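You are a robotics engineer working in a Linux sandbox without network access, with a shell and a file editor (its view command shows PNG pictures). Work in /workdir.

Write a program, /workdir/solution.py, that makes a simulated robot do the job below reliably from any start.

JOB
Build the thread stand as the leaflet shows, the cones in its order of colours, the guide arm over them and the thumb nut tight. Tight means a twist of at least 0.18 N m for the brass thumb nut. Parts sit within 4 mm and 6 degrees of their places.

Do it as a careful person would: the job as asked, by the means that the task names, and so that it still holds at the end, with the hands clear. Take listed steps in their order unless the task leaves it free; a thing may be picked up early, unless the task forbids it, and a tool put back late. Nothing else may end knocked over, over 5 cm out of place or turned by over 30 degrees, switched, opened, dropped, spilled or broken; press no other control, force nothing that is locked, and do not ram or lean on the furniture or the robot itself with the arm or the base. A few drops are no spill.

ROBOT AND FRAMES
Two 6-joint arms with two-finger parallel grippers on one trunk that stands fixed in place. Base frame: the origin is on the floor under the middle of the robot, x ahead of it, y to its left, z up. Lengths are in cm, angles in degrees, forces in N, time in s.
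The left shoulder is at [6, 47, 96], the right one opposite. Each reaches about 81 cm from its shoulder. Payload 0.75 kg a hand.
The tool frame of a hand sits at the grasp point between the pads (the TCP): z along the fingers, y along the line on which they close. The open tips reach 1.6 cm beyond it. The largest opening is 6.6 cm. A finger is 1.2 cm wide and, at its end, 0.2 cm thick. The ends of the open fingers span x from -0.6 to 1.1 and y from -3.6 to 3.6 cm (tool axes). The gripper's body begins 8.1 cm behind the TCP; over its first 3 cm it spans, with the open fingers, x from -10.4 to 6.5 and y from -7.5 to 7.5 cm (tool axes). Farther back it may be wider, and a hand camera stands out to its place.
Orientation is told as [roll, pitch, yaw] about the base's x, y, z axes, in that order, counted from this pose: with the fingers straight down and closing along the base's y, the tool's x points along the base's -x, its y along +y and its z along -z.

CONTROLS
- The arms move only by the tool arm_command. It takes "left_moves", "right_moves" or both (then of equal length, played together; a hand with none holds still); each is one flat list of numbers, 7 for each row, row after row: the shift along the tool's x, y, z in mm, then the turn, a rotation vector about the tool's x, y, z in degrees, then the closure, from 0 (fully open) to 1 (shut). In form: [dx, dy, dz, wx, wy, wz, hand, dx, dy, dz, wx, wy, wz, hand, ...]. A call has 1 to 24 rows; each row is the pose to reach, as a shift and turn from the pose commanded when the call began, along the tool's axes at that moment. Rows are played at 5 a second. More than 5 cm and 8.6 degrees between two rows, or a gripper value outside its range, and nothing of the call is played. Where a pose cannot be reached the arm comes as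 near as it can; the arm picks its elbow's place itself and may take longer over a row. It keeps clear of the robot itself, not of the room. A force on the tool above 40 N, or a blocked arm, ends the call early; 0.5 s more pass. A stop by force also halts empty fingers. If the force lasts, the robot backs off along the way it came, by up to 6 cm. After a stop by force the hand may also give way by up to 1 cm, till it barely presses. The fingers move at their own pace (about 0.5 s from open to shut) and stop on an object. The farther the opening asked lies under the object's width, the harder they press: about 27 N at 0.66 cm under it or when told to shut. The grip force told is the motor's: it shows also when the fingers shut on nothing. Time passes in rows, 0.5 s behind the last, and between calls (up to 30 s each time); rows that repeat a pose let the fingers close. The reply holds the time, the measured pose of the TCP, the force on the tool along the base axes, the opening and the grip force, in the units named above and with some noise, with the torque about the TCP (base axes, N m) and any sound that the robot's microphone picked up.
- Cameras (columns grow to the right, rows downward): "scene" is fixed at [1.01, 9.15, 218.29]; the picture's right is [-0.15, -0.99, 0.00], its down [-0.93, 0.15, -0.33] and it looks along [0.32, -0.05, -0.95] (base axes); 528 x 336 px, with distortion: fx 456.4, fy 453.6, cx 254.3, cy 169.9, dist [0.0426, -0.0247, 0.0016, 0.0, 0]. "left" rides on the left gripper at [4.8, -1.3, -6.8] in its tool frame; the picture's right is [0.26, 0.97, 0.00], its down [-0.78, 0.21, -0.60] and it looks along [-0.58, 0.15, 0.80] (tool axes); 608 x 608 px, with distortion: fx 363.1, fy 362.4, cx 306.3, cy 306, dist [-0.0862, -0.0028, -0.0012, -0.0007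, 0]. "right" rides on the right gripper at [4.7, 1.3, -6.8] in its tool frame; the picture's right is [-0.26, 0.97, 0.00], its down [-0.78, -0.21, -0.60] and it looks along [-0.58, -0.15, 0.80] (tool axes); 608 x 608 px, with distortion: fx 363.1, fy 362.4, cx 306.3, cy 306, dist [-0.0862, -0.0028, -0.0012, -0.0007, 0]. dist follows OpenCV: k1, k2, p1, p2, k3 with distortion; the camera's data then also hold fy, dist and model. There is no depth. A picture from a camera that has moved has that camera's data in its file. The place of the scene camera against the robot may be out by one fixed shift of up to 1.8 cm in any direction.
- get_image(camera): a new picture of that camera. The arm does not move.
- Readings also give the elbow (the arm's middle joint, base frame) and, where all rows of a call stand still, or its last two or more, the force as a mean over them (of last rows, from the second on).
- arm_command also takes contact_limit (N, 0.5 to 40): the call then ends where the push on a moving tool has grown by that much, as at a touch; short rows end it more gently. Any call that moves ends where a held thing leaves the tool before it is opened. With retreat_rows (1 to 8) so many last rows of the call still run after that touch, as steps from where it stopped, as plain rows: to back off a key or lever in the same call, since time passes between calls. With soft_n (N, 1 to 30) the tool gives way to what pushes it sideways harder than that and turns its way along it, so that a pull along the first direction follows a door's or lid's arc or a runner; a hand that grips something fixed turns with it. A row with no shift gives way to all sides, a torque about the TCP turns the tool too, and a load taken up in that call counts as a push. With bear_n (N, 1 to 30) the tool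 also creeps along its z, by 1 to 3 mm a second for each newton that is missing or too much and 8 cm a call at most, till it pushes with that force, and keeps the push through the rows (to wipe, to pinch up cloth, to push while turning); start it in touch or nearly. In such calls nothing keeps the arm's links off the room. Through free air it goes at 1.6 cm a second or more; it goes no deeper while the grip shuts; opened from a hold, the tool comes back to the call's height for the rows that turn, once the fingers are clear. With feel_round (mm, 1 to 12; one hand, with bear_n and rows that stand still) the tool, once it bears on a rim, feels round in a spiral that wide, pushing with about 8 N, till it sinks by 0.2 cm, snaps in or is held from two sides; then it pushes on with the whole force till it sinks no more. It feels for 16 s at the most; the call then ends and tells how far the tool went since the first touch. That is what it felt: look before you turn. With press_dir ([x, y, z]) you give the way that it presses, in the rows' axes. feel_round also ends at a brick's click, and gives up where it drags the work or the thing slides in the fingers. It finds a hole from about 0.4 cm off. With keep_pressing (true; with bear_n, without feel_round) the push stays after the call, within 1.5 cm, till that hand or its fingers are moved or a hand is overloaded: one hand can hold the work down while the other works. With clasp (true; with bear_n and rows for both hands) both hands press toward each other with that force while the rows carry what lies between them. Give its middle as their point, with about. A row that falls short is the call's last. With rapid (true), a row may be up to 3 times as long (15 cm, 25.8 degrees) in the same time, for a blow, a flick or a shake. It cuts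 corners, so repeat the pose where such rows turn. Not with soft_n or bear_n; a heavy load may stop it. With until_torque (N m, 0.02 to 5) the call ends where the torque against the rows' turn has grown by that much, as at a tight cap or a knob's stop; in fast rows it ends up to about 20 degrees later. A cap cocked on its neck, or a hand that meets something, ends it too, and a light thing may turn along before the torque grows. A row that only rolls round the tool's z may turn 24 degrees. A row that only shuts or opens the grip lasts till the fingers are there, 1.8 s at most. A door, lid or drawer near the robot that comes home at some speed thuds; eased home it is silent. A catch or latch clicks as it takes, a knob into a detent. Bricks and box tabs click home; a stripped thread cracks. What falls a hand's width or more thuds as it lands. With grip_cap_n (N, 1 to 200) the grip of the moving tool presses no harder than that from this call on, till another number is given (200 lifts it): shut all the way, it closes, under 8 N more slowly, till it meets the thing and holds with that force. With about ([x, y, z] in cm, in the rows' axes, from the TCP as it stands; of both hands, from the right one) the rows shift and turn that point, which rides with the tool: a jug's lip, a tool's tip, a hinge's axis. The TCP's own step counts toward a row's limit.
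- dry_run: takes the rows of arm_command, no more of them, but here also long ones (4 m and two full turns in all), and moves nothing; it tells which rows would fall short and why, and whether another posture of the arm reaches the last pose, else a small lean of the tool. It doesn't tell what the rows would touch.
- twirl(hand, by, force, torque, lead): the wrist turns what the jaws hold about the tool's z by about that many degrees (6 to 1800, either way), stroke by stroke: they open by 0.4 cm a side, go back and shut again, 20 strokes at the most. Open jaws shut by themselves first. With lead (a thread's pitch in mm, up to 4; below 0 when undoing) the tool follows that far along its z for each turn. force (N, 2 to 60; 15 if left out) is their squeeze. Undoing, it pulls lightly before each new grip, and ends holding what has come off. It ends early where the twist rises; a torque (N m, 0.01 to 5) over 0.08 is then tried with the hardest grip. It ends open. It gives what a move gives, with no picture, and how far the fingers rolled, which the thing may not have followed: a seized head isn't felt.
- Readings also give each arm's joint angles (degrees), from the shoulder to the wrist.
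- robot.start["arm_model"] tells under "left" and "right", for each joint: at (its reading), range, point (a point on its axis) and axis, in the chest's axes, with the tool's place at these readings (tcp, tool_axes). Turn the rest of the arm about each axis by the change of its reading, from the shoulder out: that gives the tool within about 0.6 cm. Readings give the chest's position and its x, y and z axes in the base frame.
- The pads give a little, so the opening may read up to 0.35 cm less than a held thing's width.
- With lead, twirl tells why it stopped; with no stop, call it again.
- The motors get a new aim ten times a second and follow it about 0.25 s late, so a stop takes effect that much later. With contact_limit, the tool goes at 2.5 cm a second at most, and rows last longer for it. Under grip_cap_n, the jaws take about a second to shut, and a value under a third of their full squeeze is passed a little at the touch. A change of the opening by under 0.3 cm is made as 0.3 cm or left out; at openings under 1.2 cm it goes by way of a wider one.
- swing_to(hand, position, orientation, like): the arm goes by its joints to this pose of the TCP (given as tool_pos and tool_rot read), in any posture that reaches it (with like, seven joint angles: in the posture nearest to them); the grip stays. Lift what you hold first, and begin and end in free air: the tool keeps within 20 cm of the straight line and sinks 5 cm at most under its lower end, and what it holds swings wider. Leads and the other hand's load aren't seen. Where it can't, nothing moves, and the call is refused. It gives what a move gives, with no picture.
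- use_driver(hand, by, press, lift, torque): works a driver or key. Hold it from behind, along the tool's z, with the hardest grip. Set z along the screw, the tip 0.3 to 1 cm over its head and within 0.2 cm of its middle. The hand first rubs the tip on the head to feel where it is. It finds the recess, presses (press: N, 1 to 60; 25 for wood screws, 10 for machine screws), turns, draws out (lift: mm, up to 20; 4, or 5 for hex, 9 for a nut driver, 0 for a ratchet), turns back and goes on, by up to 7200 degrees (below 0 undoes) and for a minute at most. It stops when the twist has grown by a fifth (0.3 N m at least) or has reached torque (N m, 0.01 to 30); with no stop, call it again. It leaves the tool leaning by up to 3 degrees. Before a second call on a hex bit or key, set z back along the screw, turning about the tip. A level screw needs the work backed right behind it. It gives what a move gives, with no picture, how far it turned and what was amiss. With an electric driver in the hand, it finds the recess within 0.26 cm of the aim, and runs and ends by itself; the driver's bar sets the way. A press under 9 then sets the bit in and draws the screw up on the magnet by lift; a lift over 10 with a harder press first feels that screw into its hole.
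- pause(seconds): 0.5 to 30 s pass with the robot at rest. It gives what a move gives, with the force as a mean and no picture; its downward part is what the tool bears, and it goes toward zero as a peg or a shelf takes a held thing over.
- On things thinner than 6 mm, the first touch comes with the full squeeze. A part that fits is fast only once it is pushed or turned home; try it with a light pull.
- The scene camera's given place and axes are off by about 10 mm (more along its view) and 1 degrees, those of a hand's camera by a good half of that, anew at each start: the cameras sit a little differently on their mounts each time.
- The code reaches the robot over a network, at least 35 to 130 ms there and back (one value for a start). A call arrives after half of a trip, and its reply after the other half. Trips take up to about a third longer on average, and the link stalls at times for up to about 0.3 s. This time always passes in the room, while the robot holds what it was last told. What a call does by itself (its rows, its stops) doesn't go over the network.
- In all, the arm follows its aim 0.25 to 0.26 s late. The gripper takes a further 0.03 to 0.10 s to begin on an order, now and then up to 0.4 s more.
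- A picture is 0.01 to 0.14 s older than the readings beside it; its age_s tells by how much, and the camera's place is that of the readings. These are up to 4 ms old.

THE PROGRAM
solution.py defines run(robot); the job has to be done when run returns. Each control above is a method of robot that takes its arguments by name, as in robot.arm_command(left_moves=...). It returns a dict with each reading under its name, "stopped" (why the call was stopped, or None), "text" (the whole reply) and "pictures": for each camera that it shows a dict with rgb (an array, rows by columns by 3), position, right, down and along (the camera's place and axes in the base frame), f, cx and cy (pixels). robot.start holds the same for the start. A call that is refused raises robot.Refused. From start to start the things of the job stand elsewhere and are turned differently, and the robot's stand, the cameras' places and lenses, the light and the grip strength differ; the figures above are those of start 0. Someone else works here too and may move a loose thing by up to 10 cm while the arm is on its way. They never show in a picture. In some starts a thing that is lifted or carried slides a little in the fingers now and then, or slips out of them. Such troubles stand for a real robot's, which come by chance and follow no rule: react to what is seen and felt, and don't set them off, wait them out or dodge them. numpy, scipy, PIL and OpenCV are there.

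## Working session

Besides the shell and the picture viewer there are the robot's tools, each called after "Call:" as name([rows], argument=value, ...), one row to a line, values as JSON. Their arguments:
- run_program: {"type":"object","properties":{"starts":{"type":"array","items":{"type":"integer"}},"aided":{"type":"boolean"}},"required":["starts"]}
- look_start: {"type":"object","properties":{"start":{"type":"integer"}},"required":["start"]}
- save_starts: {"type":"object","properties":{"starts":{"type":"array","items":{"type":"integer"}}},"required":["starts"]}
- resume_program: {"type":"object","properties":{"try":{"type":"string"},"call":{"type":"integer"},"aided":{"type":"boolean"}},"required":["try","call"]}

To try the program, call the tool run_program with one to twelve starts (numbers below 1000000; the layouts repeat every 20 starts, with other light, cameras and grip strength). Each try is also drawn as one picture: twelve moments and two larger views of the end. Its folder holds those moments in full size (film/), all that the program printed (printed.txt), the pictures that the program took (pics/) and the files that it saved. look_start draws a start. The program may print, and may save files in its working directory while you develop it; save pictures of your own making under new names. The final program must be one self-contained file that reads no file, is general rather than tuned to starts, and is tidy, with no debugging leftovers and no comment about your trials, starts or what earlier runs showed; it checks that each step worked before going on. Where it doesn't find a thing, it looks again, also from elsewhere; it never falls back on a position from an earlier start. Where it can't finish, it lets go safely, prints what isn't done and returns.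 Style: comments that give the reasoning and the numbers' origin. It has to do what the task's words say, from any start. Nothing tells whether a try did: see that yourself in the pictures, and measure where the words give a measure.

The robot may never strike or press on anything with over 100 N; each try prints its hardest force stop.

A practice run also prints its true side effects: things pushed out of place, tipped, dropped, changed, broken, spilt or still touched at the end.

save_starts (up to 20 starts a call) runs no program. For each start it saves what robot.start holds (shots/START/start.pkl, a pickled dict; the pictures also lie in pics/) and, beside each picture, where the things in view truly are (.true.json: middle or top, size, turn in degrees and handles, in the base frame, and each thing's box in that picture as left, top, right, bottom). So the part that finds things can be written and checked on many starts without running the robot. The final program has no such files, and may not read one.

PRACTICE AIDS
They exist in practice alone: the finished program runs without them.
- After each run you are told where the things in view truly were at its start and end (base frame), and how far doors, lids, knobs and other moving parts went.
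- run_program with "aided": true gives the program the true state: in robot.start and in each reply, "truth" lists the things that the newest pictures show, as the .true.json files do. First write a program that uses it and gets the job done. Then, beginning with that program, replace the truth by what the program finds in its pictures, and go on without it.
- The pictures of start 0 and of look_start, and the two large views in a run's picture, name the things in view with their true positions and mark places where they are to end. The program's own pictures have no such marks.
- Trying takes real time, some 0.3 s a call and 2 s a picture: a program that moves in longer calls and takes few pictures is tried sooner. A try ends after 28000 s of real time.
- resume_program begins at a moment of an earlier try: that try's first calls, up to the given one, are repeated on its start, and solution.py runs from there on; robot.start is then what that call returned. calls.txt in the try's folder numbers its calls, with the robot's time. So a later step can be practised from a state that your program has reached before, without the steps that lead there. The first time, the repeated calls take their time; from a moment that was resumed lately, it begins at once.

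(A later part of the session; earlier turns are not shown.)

```bash
cd /workdir; cat src/i_job.py
```

```text
# ---------------------------------------------------------------------------------------------
# The robot's skills: looking, travelling, taking a part and putting it on its seat
# ---------------------------------------------------------------------------------------------

# Tool poses of the left arm (x, y, z, heading, tilt), mirrored for the right one. They are high enough to
# clear anything in the kit, cover the bench between them, and differ enough to show the joints' errors.
LOOKOUTS = [(33, 8, 34, -10, -8), (36, 10, 30, -12, 20), (28, 24, 32, -40, 5), (32, 27, 36, 5, -12), (48, 30, 35, 0, -5),
            (50, 24, 33, -85, -10)]
PARKING = (22, 34, 34, -25, 0)
RODS = (SPINDLE, MAST)


def loose_in_hand(thing, grip, slide, turn):
    """The doubt of a held part: it can slide between the pads and turn about their axis, but hardly else."""
    lever = carried(np.eye(6), -thing.place[:3, :3] @ grip.point)
    sideways, awry = min(slide / 3, 0.04), min(turn / 3, 0.6)
    return lever @ spread([slide, sideways, slide], [awry, turn, awry]) @ lever.T


def aim_within(thing):
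    """A cone's bore is wide; the chamfers that lead the other parts are 0.1 cm."""
    return 0.25 if thing.kind is CONE else 0.08


class Hands:
    def __init__(self, robot):
        self.robot, self.belief, self.rng = robot, Belief(), np.random.default_rng(1)
        self.arms = [Arm(self, "left"), Arm(self, "right")]
        self.scene = Scene(self.belief, self.arms)
        self.watcher = None  # the idle arm, while its camera is on the seat that the other one serves

    def call(self, control, **arguments):
        try:
            reply = getattr(self.robot, control)(**arguments)
        except self.robot.Refused as refusal:
            raise Refusal(f"{control} was refused: {refusal}")
        for arm in self.arms:
            arm.take_readings(reply)
        return reply

    def other(self, arm):
        return self.arms[arm is self.arms[0]]

    def look(self, *arms):
        """All pictures are taken before any is worked on, since the joints creep meanwhile."""
        arms = [arm for arm in arms if arm]
        pictures = [self.robot.get_image(camera=arm.side)["pictures"][arm.side] for arm in arms]
        shots = [self.scene.develop(arm, picture) for arm, picture in zip(arms, pictures)]
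        for shot in shots:
            self.scene.take_in(shot)
        return shots

    def sees(self, thing, *arms):
        return any(thing in shot.seen for shot in self.look(*arms))

    def posture(self, arm, x, y, z, heading, tilt):
        side = 1 if arm.side == "left" else -1
        return arm.joints_for(pose(grip_axes(side * heading, tilt), [x, side * y, z]))

    def room_for(self, arm, but=()):
        other = self.other(arm)
        return Room(self.scene, but, arm_balls(other, other.q, other.width))

    def travel(self, arm, q, ask_for_room=True):
        """Go to a posture by a clear way. If there is none, or the arm is stopped, the other one makes room."""
        if not allowed(arm, q):
            raise Trouble(f"the {arm.side} arm doesn't reach there")
        for last in (False, True):
            try:
                path = route(arm, q, self.room_for(arm), self.rng)
                if path is None:
                    raise Trouble(f"no clear way for the {arm.side} arm")
                for waypoint in path:
                    if np.abs(waypoint - arm.q).max() > 0.3 or not arm.synced:
                        arm.swing(waypoint)
                return
            except Trouble as trouble:
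                if last or isinstance(trouble, Slipped):
                    raise
            if ask_for_room and not self.other(arm).load:
                self.park(self.other(arm), False)

    def park(self, arm, ask_for_room=True):
        self.travel(arm, self.posture(arm, *PARKING), ask_for_room)

    def viewpoints(self, arm, targets, room, screens, across=None, distances=(19, 25, 33), dips=(12, 25, 40, 60), anew=False):
        """Postures from which the arm's camera sees the target points, the best first. Seen at a right angle
        to the level direction `across`, they show just what another camera can't tell: the depth."""
        middle, found = np.mean(targets, 0), []
        radial = bearing(middle - arm.kin.shoulder)
        for heading, dip, distance in itertools.product(radial + np.arange(-90, 91, 15), dips, distances):
            # The camera looks 36 degrees above the fingers; the targets go 10 degrees below its axis,
            # where the fingers hide nothing.
            R = grip_axes(heading, 90 - dip - 36 + 10)
            ray = rz(bearing(R @ arm.seat[:3, 2])) @ rot([0, dip * DEG, 0])[:, 0]
            eye = middle - distance * ray
            q = arm.joints_for(pose(R, eye - R @ arm.seat[:3, 3]))
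            if allowed(arm, q):
                cost = distance / 15 + abs(dip - 25) / 50 + abs(heading - radial) / 200
                if across is not None:
                    cost += 1.2 / max(abs(math.sin((bearing(ray) - bearing(across)) * DEG)), 0.2)
                if anew:
                    cost += sum(2 for before in arm.eyes[-4:] if angle(middle - before, ray) < 20)
                found.append((cost + 6 * hidden_by(screens, eye, np.array(targets)).mean(), q))
        found.sort(key=lambda option: option[0])
        return (q for _, q in found if room.gap(arm, q, OPEN) > 2)

    def take_up(self, arm, viewpoints):
        """Go to the first of the viewpoints that can be reached."""
        for q in itertools.islice(viewpoints, 5):
            try:
                self.travel(arm, q)
            except Slipped:
                raise
            except Trouble:
                continue
            arm.set_opening(OPEN)
            arm.eyes.append(apply(arm.tool, arm.seat[:3, 3]))
            return True
        return False

    def look_at(self, arm, targets, **options):
        screens = [(thing.kind.shape, thing.world, 0.2) for thing in self.scene.things
                   if np.linalg.norm(thing.world[:2, 3] - np.mean(targets, 0)[:2]) > 1.5]
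        if self.take_up(arm, self.viewpoints(arm, targets, self.room_for(arm), screens, **options)):
            return self.look(arm)[0]
        return None

    def post_watcher(self, thing, seat, giving, postures, across=None):
        """Put the idle arm where it sees the part meet its seat from the side, clear of the other's postures.
        With `across`, it goes to a new place, from where that direction shows."""
        arm, watcher = giving.arm, self.other(giving.arm)
        room = Room(self.scene, (), np.vstack([arm_balls(arm, q, 4.0) for q in [*postures, *giving.joints[[0, -1]]]]))
        tool = giving.grip.tool(seat.at(seat.entry), giving.heading, giving.tilt)
        targets = [seat.at(seat.entry + h)[:3, 3] for h in (-1.5, 0, 0.8, thing.kind.height / 4)]
        screens = [(HAND, tool, 0.5)] + [(other.kind.shape, other.world, 0.2) for other in self.scene.things
                                         if other not in (thing, seat.parent, *self.touched_at(seat))]
        anew, across = across is not None, rz(giving.heading)[:, 0] if across is None else across
        if seat.parent and self.take_up(watcher, self.viewpoints(watcher, targets, room, screens, across, anew=anew)):
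            self.watcher = watcher
        else:
            self.watcher = None
            self.park(watcher)

    def touched_at(self, seat):
        """The rod that a seat is on, with all that is on it already."""
        on_a_rod = seat and seat.parent and seat.parent.kind in RODS
        return [seat.parent] + self.scene.riders(seat.parent) if on_a_rod else []

    def close_on(self, arm, thing, grip):
        arm.set_opening(0)
        if not grip.width - 0.55 < arm.width < grip.width + 0.3:  # the pads give by up to 0.35 cm
            raise Trouble(f"the fingers shut to {arm.width:.1f} cm on the {thing.kind.name}")

    def take(self, thing, stance):
        """Come down on a part, looking again on the way in case it has been moved, grip it and lift it."""
        arm, grip, kind = stance.arm, stance.grip, thing.kind
        planned, lift = thing.place.copy(), max(clearing(thing.seat), 3.0)

        def goal(height):
            turned = wrapped(bearing(thing.place[:3, 0]) - bearing(planned[:3, 0])) if kind.symmetry else 0
            return raised(grip.tool(thing.place, stance.heading + turned, stance.tilt), height)

        def check(doubt):
            if not thing.seat:
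                thing.loosen(spread([doubt, doubt, 0], [0, 0, 5 * doubt * bool(kind.symmetry)]))
            if not self.sees(thing, arm):
                thing.misses += 1
            if thing.misses or np.linalg.norm(apply(thing.place, grip.point) - apply(planned, grip.point)) > 0.8:
                raise Trouble(f"the {kind.name} isn't where it was")

        top = max(hover(kind, grip), clearing(thing.seat) * bool(self.touched_at(thing.seat)))
        self.travel(arm, arm.joints_for(goal(top)))
        arm.set_opening(min(grip.width + SLACK, OPEN))
        check(0.15)
        arm.line(goal(hover(kind, grip) - 2.2))
        check(0.03)
        arm.settle(goal(0), 0.15, PAD, speed=5)
        check(0.03)
        if np.linalg.norm(arm.miss(goal(0), PAD)[:3]) > 0.25:
            arm.settle(goal(0), 0.2, PAD)
        self.close_on(arm, thing, grip)
        held = inv(arm.tool) @ thing.place
        held[1, 3] -= apply(held, grip.point)[1]  # the fingers centre it
        arm.load, arm.load_width, arm.grip, arm.source = thing, arm.width, grip, thing.seat
        thing.place, thing.holder, thing.seat = held, arm, None
        self.belief.renew(thing.slot, loose_in_hand(thing, grip, 0.1, 0.9 if kind in RODS else 1.5))
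        arm.views = 0
        arm.line(raised(arm.tool, lift), speed=5, free=False)
        self.check_load(arm)

    def check_load(self, arm, watcher=None, slide=0.0, turn=0.0):
        """Measure how the part sits in the hand, where it may have slid and turned by about so much (cm, degrees),
        or by more if the pictures say so. The watcher's view goes first: it is the more telling one."""
        thing, grip = arm.load, arm.grip
        arm.check_grip()
        thing.loosen(loose_in_hand(thing, grip, max(slide, 0.015), max(turn, 0.1)))
        shots = self.look(arm, watcher)[::-1]
        jumps = [loose_in_hand(thing, grip, *jump) for jump in ((0.2, 3), (0.6, 9))]
        arm.views = 1 if self.scene.has_jumped(shots, thing, jumps) or slide else arm.views + 1
        # The hand's own camera sees the part the same way each time, errors included, so that tells ever less.
        if not any([self.scene.measure(shot, thing, worth=arm.views ** -2.0 if shot.arm is arm else 1.0) for shot in shots]):
            raise Trouble(f"the {thing.kind.name} can't be made out in the {arm.side} hand")

    def blind_side(self, thing, seat):
        """The largest level doubt of a part's foot against its seat, as a vector (cm)."""
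        slope = held_against(thing.frame, lambda: seat.parent.frame(seat.frame @ pose(None, UP * seat.entry)))()[1][:2]
        values, vectors = np.linalg.eigh(slope @ self.belief.cov @ slope.T)
        return np.r_[vectors[:, 1] * math.sqrt(values[1]), 0]

    def tool_over(self, seat, stance, height, aside=(0, 0, 0)):
        """The tool's pose that puts the part in hand on the seat's axis, turned as the stance has it."""
        thing, target = stance.arm.load, seat.at(height)
        turned = target[:3, :3].T @ grip_axes(stance.heading, stance.tilt) @ thing.place[:3, :3]
        yaw = math.degrees(math.atan2(turned[1, 0] - turned[0, 1], turned[0, 0] + turned[1, 1]))
        if thing.kind.symmetry:
            yaw -= wrapped(yaw, thing.kind.symmetry)
        return pose(None, aside) @ target @ pose(rz(yaw)) @ inv(thing.place)

    def offset(self, thing, seat):
        """A part's foot in the seat's frame, and the angle between their axes."""
        relative = inv(seat.at(0)) @ thing.world
        return relative[:3, 3], angle(relative[:3, 2], UP)

    def line_up(self, seat, stance, height, aside):
        arm, foot = stance.arm, stance.arm.load.place[:3, 3]
        for _ in range(4):
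            arm.settle(self.tool_over(seat, stance, height, aside), aim_within(arm.load), foot, speed=4, tries=3)
            self.check_load(arm, self.watcher)
            miss = arm.miss(self.tool_over(seat, stance, height, aside), foot)
            if np.linalg.norm(miss[:2]) < aim_within(arm.load) and np.linalg.norm(miss[3:5]) < 1.2 * DEG:
                return

    def watch_anew(self, seat, stance):
        """Move the watcher to where it shows what the pictures so far have told least."""
        arm = stance.arm
        self.post_watcher(arm.load, seat, stance, [arm.q], self.blind_side(arm.load, seat))
        self.check_load(arm, self.watcher)

    def feel_after(self, seat, arm):
        if self.touched_at(seat):
            self.scene.jostle(seat.parent)
        self.check_load(arm, self.watcher, 0.05, 0.5)

    def sink(self, seat, stance, heights, aside, gain=0.7):
        """Go down in short steps. What the readings show the foot to stray by is added to the next step's aim."""
        arm, lead = stance.arm, np.zeros(3)
        foot = arm.load.place[:3, 3]
        for height in heights:
            goal = self.tool_over(seat, stance, height, aside)
            arm.line(arm.sparing(pose(None, lead) @ goal, foot), speed=2, free=False)
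            lead[:2] = np.clip(lead[:2] + gain * arm.miss(goal, foot)[:2], -0.5, 0.5)

    def stir(self, seat, stance, height, shift=0.35, lean=1.2):
        """Under a light push, lead the part twice round its place: that slips it off a ledge, and frees it where it binds."""
        arm, goal = stance.arm, self.tool_over(seat, stance, height)
        foot = pose(None, arm.load.place[:3, 3])
        twists = [min(k / 2, (16 - k) / 2, 1) * np.r_[shift * rz(45 * k)[:, 0], lean * DEG * (rz(-45 * k)[:, 0] + UP * math.sin(k))] for k in range(17)]
        arm.follow([nudged(goal @ foot, twist) @ inv(foot) for twist in twists], free=False)

    def enter(self, seat, stance, entry):
        """Thread the part onto its seat. The arm gives about 1 cm for 7 N, so a miss only presses lightly.
        After two misses the aim goes round the place that the cameras tell, in case they are a little out."""
        arm, thing = stance.arm, stance.arm.load
        depth, enough = min(0.9, entry - seat.height + 0.3), min(0.45, 0.6 * (entry - seat.height))
        for misses, turn in enumerate((0, 0, 0, 180, 90, 270)):
            if misses == 1 or (misses == 0 and np.linalg.norm(self.blind_side(thing, seat)) > 1.2 * aim_within(thing)):
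                self.watch_anew(seat, stance)
            aside = rz(turn) @ unit(self.blind_side(thing, seat)) * 1.6 * aim_within(thing) * (misses > 1)
            self.line_up(seat, stance, entry + 0.45, aside)
            for deeper in (0, 0.4):
                arm.line(self.tool_over(seat, stance, entry - depth - deeper, aside), speed=2, free=False)
                self.feel_after(seat, arm)
                foot = self.offset(thing, seat)[0]
                if foot[2] < entry - enough and np.linalg.norm(foot[:2]) < max(0.4, 3 * aim_within(thing)):
                    return
                if not entry - 0.5 < foot[2] < entry - 0.15:
                    break
            arm.line(raised(arm.tool, entry + 1.0 - foot[2]), speed=3, free=False)
        raise Trouble(f"the {thing.kind.name} won't go onto its seat")

    def let_go(self, arm, seat):
        """Open the fingers. The part drops by what it still lacked, and settles within its play."""
        thing, arm.load = arm.load, None
        place, link = thing.frame()
        lacking = (seat.place[2, 3] - place[2, 3]) * UP
        tilt = 2.5 if thing.kind is GUIDE else 1.0
        thing.move_to(pose(place[:3, :3], place[:3, 3] + lacking), link, spread([0.1, 0.1, 0.15], [tilt, tilt, tilt * bool(thing.kind.symmetry)]))
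        thing.seat = seat if seat.parent else None
        arm.set_opening(min(arm.grip.width + SLACK, OPEN))
        if self.touched_at(seat):
            self.scene.jostle(seat.parent)

    def put(self, seat, stance):
        arm, thing = stance.arm, stance.arm.load
        self.travel(arm, arm.joints_for(self.tool_over(seat, stance, seat.entry + 2)))
        self.check_load(arm, self.watcher, 0.04, 0.4)
        for entry in seat.entries:
            self.enter(seat, stance, entry)
        for press in (0.2, 0.7, 1.3):  # cm beyond the seat: up to 9 N for a part that binds
            arm.line(self.tool_over(seat, stance, seat.height - press), speed=4, free=False)
            self.feel_after(seat, arm)
            if self.offset(thing, seat)[0][2] < seat.height + 0.2:
                break
        else:
            raise Trouble(f"the {thing.kind.name} doesn't go home")
        if press > 0.2:
            arm.line(raised(arm.tool, 0.02), free=False)
        self.let_go(arm, seat)
        arm.line(raised(arm.tool, max(hover(thing.kind, stance.grip), clearing(seat))), speed=8)
        return self.sees(thing, arm, self.watcher)
```

```bash
cd /workdir; cat src/j_build.py
```

```text
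# ---------------------------------------------------------------------------------------------
# The job
# ---------------------------------------------------------------------------------------------

BOSSES, SOCKET = [(0, PITCH), (0, 0), (0, -PITCH)], [(SOCKET_X, 0)]
# The leaflet's steps in their order: each kind's places on the base, left to right, and its height there.
STEPS = {SPINDLE: (BOSSES, PLATE_TOP), DISH: (BOSSES, BOSS_TOP), SLEEVE: (BOSSES, BOSS_TOP + DISH_TOP),
         CONE: (BOSSES, BOSS_TOP + DISH_FLOOR), MAST: (SOCKET, PLATE_TOP), GUIDE: (SOCKET, PLATE_TOP + MAST_SHOULDER),
         NUT: (SOCKET, PLATE_TOP + STUD_TOP - NUT_COLLAR)}
TIGHT = 0.18  # N m, as the job says
SPARE_TRIES = 8  # for each step, beyond one for each part
AWKWARD = 7.0  # the cost of a carry above which it pays to look for one in two stages


class Job(Hands):
    def __init__(self, robot):
        super().__init__(robot)
        self.seats, self.roomy, self.tight = {}, {}, False

    def lookouts(self):
        """Go through the lookouts, with a picture at each."""
        for arm in self.arms:
            self.park(self.other(arm))
            arm.set_opening(OPEN)
            for lookout in LOOKOUTS:
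                self.travel(arm, self.posture(arm, *lookout))
                yield self.look(arm)

    def survey(self):
        scene = self.scene
        for arm in self.arms:
            arm.line(raised(arm.tool, max(33 - arm.tool[2, 3], 0.5)))
        list(self.lookouts())
        for kind in (BASE, RACK):
            if not self.find(kind):
                raise Trouble(f"the {kind.name} isn't to be seen")
        if not self.search(lambda: scene.all(LEAFLET), apply(scene.one(BASE).place, [15, 0, 10])):
            raise Trouble("the leaflet isn't to be seen")
        for kind in SOUGHT:
            self.find(kind)
        self.park(self.arms[1])
        for _ in range(4):
            if scene.leaflet_hues is None:
                self.look_at(self.arms[0], [apply(scene.one(LEAFLET).place @ LEAFLET_FACE, [0, 10.5, 5])], distances=(35,), anew=True)
        if scene.leaflet_hues is None:
            raise Trouble("the leaflet's colours can't be read")
        self.stock_rack()

    def stock_rack(self):
        """The rack looks the same from both ends; the mast, which towers over one of them, tells them apart."""
        rack = self.scene.one(RACK)
        arm = min(self.arms, key=lambda arm: np.linalg.norm(rack.place[:3, 3] - arm.kin.shoulder))
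        for _ in range(4):
            shot = self.look_at(arm, [apply(rack.place, [0, y, 11]) for y in (-7, 7)], distances=(30,), across=rack.place[:3, 1], anew=True)
            ends = [Seat(rack, pose(None, [0, way * RACK_MAST, 0]), RACK_FLOOR) for way in (1, -1)] if shot else []
            supports = [self.scene.fit(shot, end.linked, MAST.shape, None, self.scene.screens(shot), IN_A_HOLE)[0].support for end in ends]
            if shot and max(supports) > 0.45 and np.ptp(supports) > 0.12:
                break
        else:
            raise Trouble("the mast isn't to be seen in the rack")
        rack.place = rack.place @ pose(rz(180 * np.argmax(supports)))
        for kind, y in [(SPINDLE, y) for y in RACK_SPINDLES] + [(MAST, RACK_MAST)]:
            seat = Seat(rack, pose(None, [0, y, 0]), RACK_FLOOR, RACK_TOP)
            place, link = seat.linked()
            thing = self.scene.add(kind, place, IN_A_HOLE, link)
            thing.seat = seat
            self.scene.measure(shot, thing)

    def search(self, found, near=None):
        """Look round a point, then all over the bench, until `found()` holds."""
        for arm in 2 * sorted(self.arms, key=lambda arm: np.linalg.norm(near - arm.kin.shoulder)) if near is not None else ():
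            if not found():
                self.look_at(arm, [near], distances=(25, 33), dips=(40, 60), anew=True)
        lookouts = self.lookouts()
        while not found() and next(lookouts, None):
            pass
        return found()

    def find(self, kind):
        """See to it that all things of a kind are accounted for."""
        near = next((apply(stray.place, UP) for stray in self.scene.strays(kind)), None)
        return self.search(lambda: self.scene.count(kind) == SOUGHT[kind][0], near)

    def occupant(self, seat):
        return next((thing for thing in self.scene.things if thing.seat is seat), None)

    def nominal(self, kind):
        """Where the parts of a kind are to end."""
        spots, height = STEPS[kind]
        return [self.scene.one(BASE).place @ pose(None, [*spot, height]) for spot in spots]

    def make_seats(self, kind):
        """Rods go into the base; all else goes onto a rod, which may lean a little."""
        base, (spots, height) = self.scene.one(BASE), STEPS[kind]
        if kind in RODS:
            return [Seat(base, pose(None, [*spot, 0]), height, BOSS_TOP if kind is SPINDLE else SOCKET_TOP) for spot in spots]
        if spots is BOSSES:
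            return [Seat(self.occupant(seat), np.eye(4), height - PLATE_TOP, SPINDLE_TOP) for seat in self.seats[SPINDLE]]
        mast = self.occupant(self.seats[MAST][0])
        yaw = bearing((inv(mast.place) @ base.place)[:3, 0])
        entries = (STUD_TOP, TENON_TOP) if kind is GUIDE else (STUD_TOP,)
        return [Seat(mast, pose(rz(yaw - wrapped(yaw, 90))), height - PLATE_TOP, *entries)]

    def taking(self, thing, but=(), to_come=()):
        room = Room(self.scene, [thing, *self.touched_at(thing.seat), *but], to_come=to_come)
        return stances(self.arms, room, thing.kind, thing.place, thing.seat)

    def giving(self, kind, seat):
        return stances(self.arms, Room(self.scene, self.touched_at(seat)), kind, seat.place, seat)

    def bare_spots(self, thing):
        """Places on the bench where a part fits with room for the fingers, those in front of the base first."""
        kind, room = thing.kind, Room(self.scene, [thing], to_come=[(k, place) for k in STEPS for place in self.nominal(k)])
        best = apply(self.scene.one(BASE).place, [-14, 0, 0])[:2]
        on_the_bench = cv2.morphologyEx(self.scene.bare.astype(np.uint8), cv2.MORPH_CLOSE, np.ones((3, 3))) & (GRID[..., 0] > 26)
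        outline = kind.shape.points[::5] * [1, 1, 0]
        for yaw in np.arange(0, kind.symmetry or 1, 30):
            mask = footprint(kind, yaw, 1.5)
            cover = cv2.filter2D(on_the_bench.astype(np.float32), -1, mask / mask.sum(), borderType=cv2.BORDER_CONSTANT)
            cells, chosen = GRID[::3, ::3][cover[::3, ::3] > 0.97], []
            for cell in sorted(cells, key=lambda cell: np.linalg.norm(cell - best)):
                place = pose(rz(yaw), [*cell, 0])
                if (all(np.linalg.norm(cell - other) > 6 for other in chosen)
                        and room.distances(np.c_[apply(place, outline), np.zeros(len(outline))]).min() > 3):
                    chosen.append(cell)
                    yield Seat(None, place, 0.0)
                    if len(chosen) == (3 if kind.symmetry else 8):
                        break

    def best_relay(self, thing, taking, giving=None, to_come=()):
        """The cheapest first stage of a carry that goes on to `giving`: its total cost, its spot and its stances."""
        room, options = Room(self.scene, [thing], to_come=to_come), [(np.inf, None, None, None)]
        for spot in self.bare_spots(thing) if taking and thing.kind not in RODS else ():
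            there = stances(self.arms, room, thing.kind, spot.place)
            cost, first, second = best_carry(taking, there)
            options.append((cost + best_carry(there, giving or there)[0], spot, first, second))
        return min(options, key=lambda option: option[0])

    def carry(self, thing, seat, taking, giving):
        """Take a part and put it on a seat. If it won't go on, back off and come anew, watched from elsewhere."""
        arm = giving.arm
        self.post_watcher(thing, seat, giving, taking.joints[[0, -1]])
        self.take(thing, taking)
        for last in (False, False, True):
            try:
                seen = self.put(seat, giving)
                break
            except Trouble as trouble:
                if last or isinstance(trouble, Slipped) or not arm.load:
                    raise
                print(f"{trouble}; trying again")
            self.back_off(arm)
            giving = self.stance_in_hand(arm, seat)
            self.post_watcher(thing, seat, giving, [arm.q], rz(giving.heading)[:, 0])
        if seat.parent:
            self.verify(thing, seat, seen)

    def stance_in_hand(self, arm, seat):
        """A stance over a seat for a part as it now sits between the pads."""
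        thing = arm.load
        self.check_load(arm, None, 0.1, 1.5)
        tilt = math.degrees(math.atan2(-thing.place[0, 2], -thing.place[2, 2]))
        option = best_stance(arm, Room(self.scene, self.touched_at(seat)), thing.kind, arm.grip, seat.place, tilt,
                             max(hover(thing.kind, arm.grip), clearing(seat)))
        if not option:
            raise Trouble(f"the {arm.side} arm can't get the {thing.kind.name} there as it holds it")
        return option

    def verify(self, thing, seat, seen):
        """The part has to show on its seat, within the job's 4 mm and 6 degrees less the doubt of the sighting."""
        sightings = thing.sightings - seen
        if not seen:
            thing.loosen(spread([0.2, 0.2, 0.5], [2, 2, 0]))
        if not self.search(lambda: thing.sightings > sightings, seat.place[:3, 3]):
            self.lose(thing)
            raise Trouble(f"the {thing.kind.name} isn't on its seat")
        foot, lean = self.offset(thing, seat)
        if np.linalg.norm(foot - seat.height * UP) > 0.35 or lean > 5:
            thing.seat = Seat(seat.parent, seat.frame, foot[2], *seat.entries)
            raise Trouble(f"the {thing.kind.name} doesn't sit right")
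        if thing.kind in RODS:
            self.scene.bed(thing)

    def lose(self, thing):
        """A part that has fallen is somewhere on the bench, most likely under where it was."""
        place = thing.world
        thing.move_to(pose(rz(bearing(place[:3, 0])), [*place[:2, 3], 0]), None, spread([1, 1, 0.01], [0.1, 0.1, 5]))
        thing.seat, thing.misses = None, 1

    def back_off(self, arm):
        """Straight up is free wherever the hands work: rods, holes and parts all stand upright."""
        if not arm.load:
            arm.set_opening(min(arm.width + SLACK, OPEN) if arm.closure > 0.99 else OPEN * (1 - arm.closure))
        load = outline_points(arm.load) if arm.load else None
        for _ in range(6):
            goal = raised(arm.tool, 2.5)
            if self.room_for(arm).gap(arm, arm.q, arm.width, load) > 2 or not allowed(arm, arm.joints_for(goal)):
                return
            arm.line(goal, speed=5, free=False)

    def set_down(self, arm):
        """Put what a hand holds back into the rack, or on the bare bench."""
        thing = arm.load
        for seat in [arm.source] if thing.kind in RODS else self.bare_spots(thing):
            try:
                giving = self.stance_in_hand(arm, seat)
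            except Slipped:
                raise
            except Trouble:
                continue
            self.post_watcher(thing, seat, giving, [arm.q])
            return self.put(seat, giving)
        raise Trouble(f"there is no place to put the {thing.kind.name} down")

    def empty_hands(self):
        for arm in self.arms:
            try:
                arm.check_grip()
            except Slipped:
                self.lose(arm.load)
                arm.load = None
            self.back_off(arm)
        for arm in self.arms:
            if arm.load:
                self.set_down(arm)

    def suits(self, thing, seat):
        """A part that hangs on a seat has to be put right there; a cone goes where the leaflet shows its colour."""
        def hangs_on(part):
            return bool(part.seat) and part.seat.parent is seat.parent and part.seat.frame is seat.frame

        if any(map(hangs_on, self.scene.all(thing.kind))):
            return hangs_on(thing)
        if thing.kind is CONE:
            return np.argmax(np.array(self.scene.leaflet_hues) @ thing.hue) == self.seats[CONE].index(seat)
        return True

    def advance(self, kind, seats):
        """Bring one part of a kind onto one of the open seats, or a stage nearer to it."""
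        scene = self.scene
        if kind in SOUGHT:
            self.find(kind)
        parts = [thing for thing in scene.all(kind) if thing.seat not in self.seats[kind] and thing not in scene.strays(kind)]
        taking, giving = {thing: self.taking(thing) for thing in parts}, {seat: self.giving(kind, seat) for seat in seats}
        carries = {(thing, seat): best_carry(taking[thing], giving[seat]) for thing in parts for seat in seats if self.suits(thing, seat)}
        if not carries:
            raise Trouble(f"no {kind.name} is to be found for the open seats")
        # Parts are dealt out to the seats as a whole, so that no hard pair is left over for the end.
        deals = [[pair for pair in zip(order, seats) if pair in carries] for order in itertools.permutations(parts + [None] * len(seats), len(seats))]
        deal = min(deals, key=lambda deal: sum(min(carries[pair][0], 2 * AWKWARD) - 100 for pair in deal))
        # The seat that is hardest to reach is served first, while its neighbours are low.
        thing, seat = max(deal, key=lambda pair: (carries[pair][2].cost if carries[pair][2] else -1 - (not taking[pair[0]])))
        cost, first, second = carries[thing, seat]
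        if cost > AWKWARD:
            relay = self.best_relay(thing, taking[thing], giving[seat])
            if relay[0] + 1 < cost:
                return self.carry(thing, *relay[1:])
        if not first:
            return self.make_room(thing)
        self.carry(thing, seat, first, second)

    def make_room(self, thing):
        """Move a loose neighbour that keeps the fingers from a part."""
        loose = [other for other in self.scene.things if other.kind in STEPS and not other.seat and other is not thing]
        for other in sorted(loose, key=lambda other: np.linalg.norm(other.place[:3, 3] - thing.place[:3, 3]))[:2]:
            if len(self.taking(thing, [other])) > len(self.taking(thing)):
                relay = self.best_relay(other, self.taking(other))
                if relay[1]:
                    return self.carry(other, *relay[1:])
        raise Trouble(f"neither hand can get the {thing.kind.name} to its seat")

    def clear_ahead(self, kind):
        """Move away, while they can still be reached, the later parts that the growing stand would hem in."""
        order = list(STEPS)
        for thing in self.scene.things:
            if thing.kind in order[order.index(kind) + 1:] and not thing.seat and not thing.misses and not self.roomy.get(thing):
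                earlier = order[:order.index(thing.kind)]
                gone = [other for other in self.scene.things if other.kind in earlier]
                to_come = [(k, place) for k in earlier + [thing.kind] * (STEPS[thing.kind][0] is BOSSES) for place in self.nominal(k)]
                later = min((option.cost for option in self.taking(thing, gone, to_come).values()), default=np.inf)
                if later > 3:
                    taking = self.taking(thing)
                    relay = self.best_relay(thing, taking, to_come=to_come)
                    if not relay[1] or relay[2].cost + 1 > later:
                        continue
                    self.carry(thing, *relay[1:])
                self.roomy[thing] = True

    def persist(self, done, act, tries):
        """Act until a step is done. After any trouble the hands are emptied and the bench is seen afresh."""
        upset = False
        for _ in range(tries):
            try:
                if upset:
                    self.empty_hands()
                upset = False
                if done():
                    return
                act()
            except Trouble as trouble:
                print(trouble)
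                upset = True
        if upset or not done():
            raise Trouble("too many tries have failed")

    def install(self, kind):
        seats = self.seats[kind] = self.make_seats(kind)

        def act():
            self.clear_ahead(kind)
            self.advance(kind, [seat for seat in seats if not self.occupant(seat)])

        self.persist(lambda: all(map(self.occupant, seats)), act, len(seats) + SPARE_TRIES)

    def tighten(self):
        """Screw the nut down. It is too far for an upright hand, so a tilted one swings round the stud in strokes.

        The pads are the torque limit: squeezing with 27 N they slip on the nut at about 0.35 N m. The twist is
        what the joints' torque at the end of a stroke has over that of a stroke with open fingers."""
        scene, seat = self.scene, self.seats[NUT][0]
        nut, grip, home = self.occupant(seat), Grip((0, 0, 1.2), 2.74), MAST_SHOULDER + HUB_TOP
        room = Room(scene, self.touched_at(seat))
        options = [(sweep(arm, room, grip, seat.at(home), tilt), arm, tilt) for arm in self.arms for tilt in TILTS]
        options = [(headings, arm, tilt) for headings, arm, tilt in options
                   if len(headings) > 4 and stance(arm, room, grip, nut.place, np.median(headings), tilt, hover(NUT, grip))]
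        if not options:
            raise Trouble("neither hand can turn the thumb nut")
        headings, arm, tilt = max(options, key=lambda option: np.ptp(option[0]) - 1.2 * option[2])
        middle, stroke = np.median(headings), headings[::2]

        def at(heading, height=0.0):
            return raised(grip.tool(nut.place, heading, tilt), height)

        def turn_to(heading, height=0.0, **options):
            now = bearing(-arm.tool[:3, 0] + arm.tool[:3, 2])
            count = math.ceil(abs(wrapped(heading - now)) / 7 + 0.01)
            reply = arm.follow([at(now + wrapped(heading - now) * k / count, height * min(k / 3, 1)) for k in range(1, count + 1)], **options)
            return reply[arm.side + "_torque"][2]

        def look_again():
            scene.jostle(seat.parent)
            for doubt in (0.03, 0.3):
                nut.loosen(spread([0, 0, doubt], 0))
                if self.sees(nut, arm):
                    return self.offset(nut, seat)[0][2]
            self.lose(nut)
            raise Trouble("the thumb nut has come off the stud")

        self.park(self.other(arm))
        self.travel(arm, arm.joints_for(at(middle, hover(NUT, grip))))
        arm.set_opening(grip.width + SLACK, grip_cap_n=27)
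        look_again()
        arm.settle(at(middle), 0.2, PAD, speed=5)
        idle, twists = [], [0.0]
        for _ in range(3):
            turn_to(stroke[0])
            idle.append(turn_to(stroke[-1]))
        for _ in range(round(2 * (seat.height - home) / THREAD * 360 / np.ptp(stroke))):
            turn_to(stroke[0])
            gap = look_again() - home
            arm.settle(at(stroke[0]), 0.15, PAD, tries=2)
            self.close_on(arm, nut, grip)
            # A light push makes the thread take hold; near the hub the finger tips have no room for it.
            twists.append(turn_to(stroke[-1], -float(np.clip(gap - 0.35, 0.02, 0.3)), free=False) - np.median(idle))
            arm.set_opening(grip.width + SLACK)
            nut.place = raised(nut.place, -THREAD * np.ptp(stroke) / 360 * (gap > 0))
            # A reading is good to 0.035 N m, so two in a row have to clear the limit by that much between them.
            if min(twists[-2:]) > TIGHT and np.mean(twists[-2:]) > TIGHT + 0.035:
                self.tight = gap < 0.3
                break
        turn_to(middle)
        arm.line(at(middle, hover(NUT, grip)))
        if not self.tight:
            raise Trouble("the thumb nut hasn't come down tight on the guide arm")
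        seat.height = home
        print(f"the thumb nut holds a twist of {np.mean(twists[-2:]):.2f} N m")

    def build(self):
        self.persist(lambda: self.scene.all(MAST), self.survey, 3)
        for kind in STEPS:
            self.install(kind)
        self.persist(lambda: self.tight, lambda: self.tighten() if self.occupant(self.seats[NUT][0]) else self.install(NUT), 5)

    def undone(self):
        """What is missing or out of place, as last seen."""
        faults = []
        for kind, (spots, _) in STEPS.items():
            right = 0
            for seat in filter(self.occupant, self.seats.get(kind, [])):
                foot, lean = self.offset(self.occupant(seat), seat)
                right += np.linalg.norm(foot - seat.height * UP) < 0.4 and lean < 6
            if right < len(spots):
                faults.append(f"{kind.name}: {right} of {len(spots)} in place")
        return faults + ["the thumb nut isn't tight"] * (not self.tight)

    def finish(self):
        """Empty the hands, look the stand over and take the arms out of the way."""
        def look_over():
            for arm in self.arms if self.scene.all(BASE) else ():
                self.look_at(arm, [apply(self.scene.one(BASE).place, [2, 0, z]) for z in (3, 22)], distances=(36,), dips=(25, 40))
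                self.park(arm)

        for action in (self.empty_hands, self.empty_hands, look_over):
            try:
                action()
            except Trouble as trouble:
                print(trouble)


def run(robot):
    job = Job(robot)
    try:
        job.build()
    except Trouble as trouble:
        print(f"giving up: {trouble}")
    job.finish()
    faults = job.undone()
    print("not done: " + "; ".join(faults) if faults else "the thread stand is built")
```

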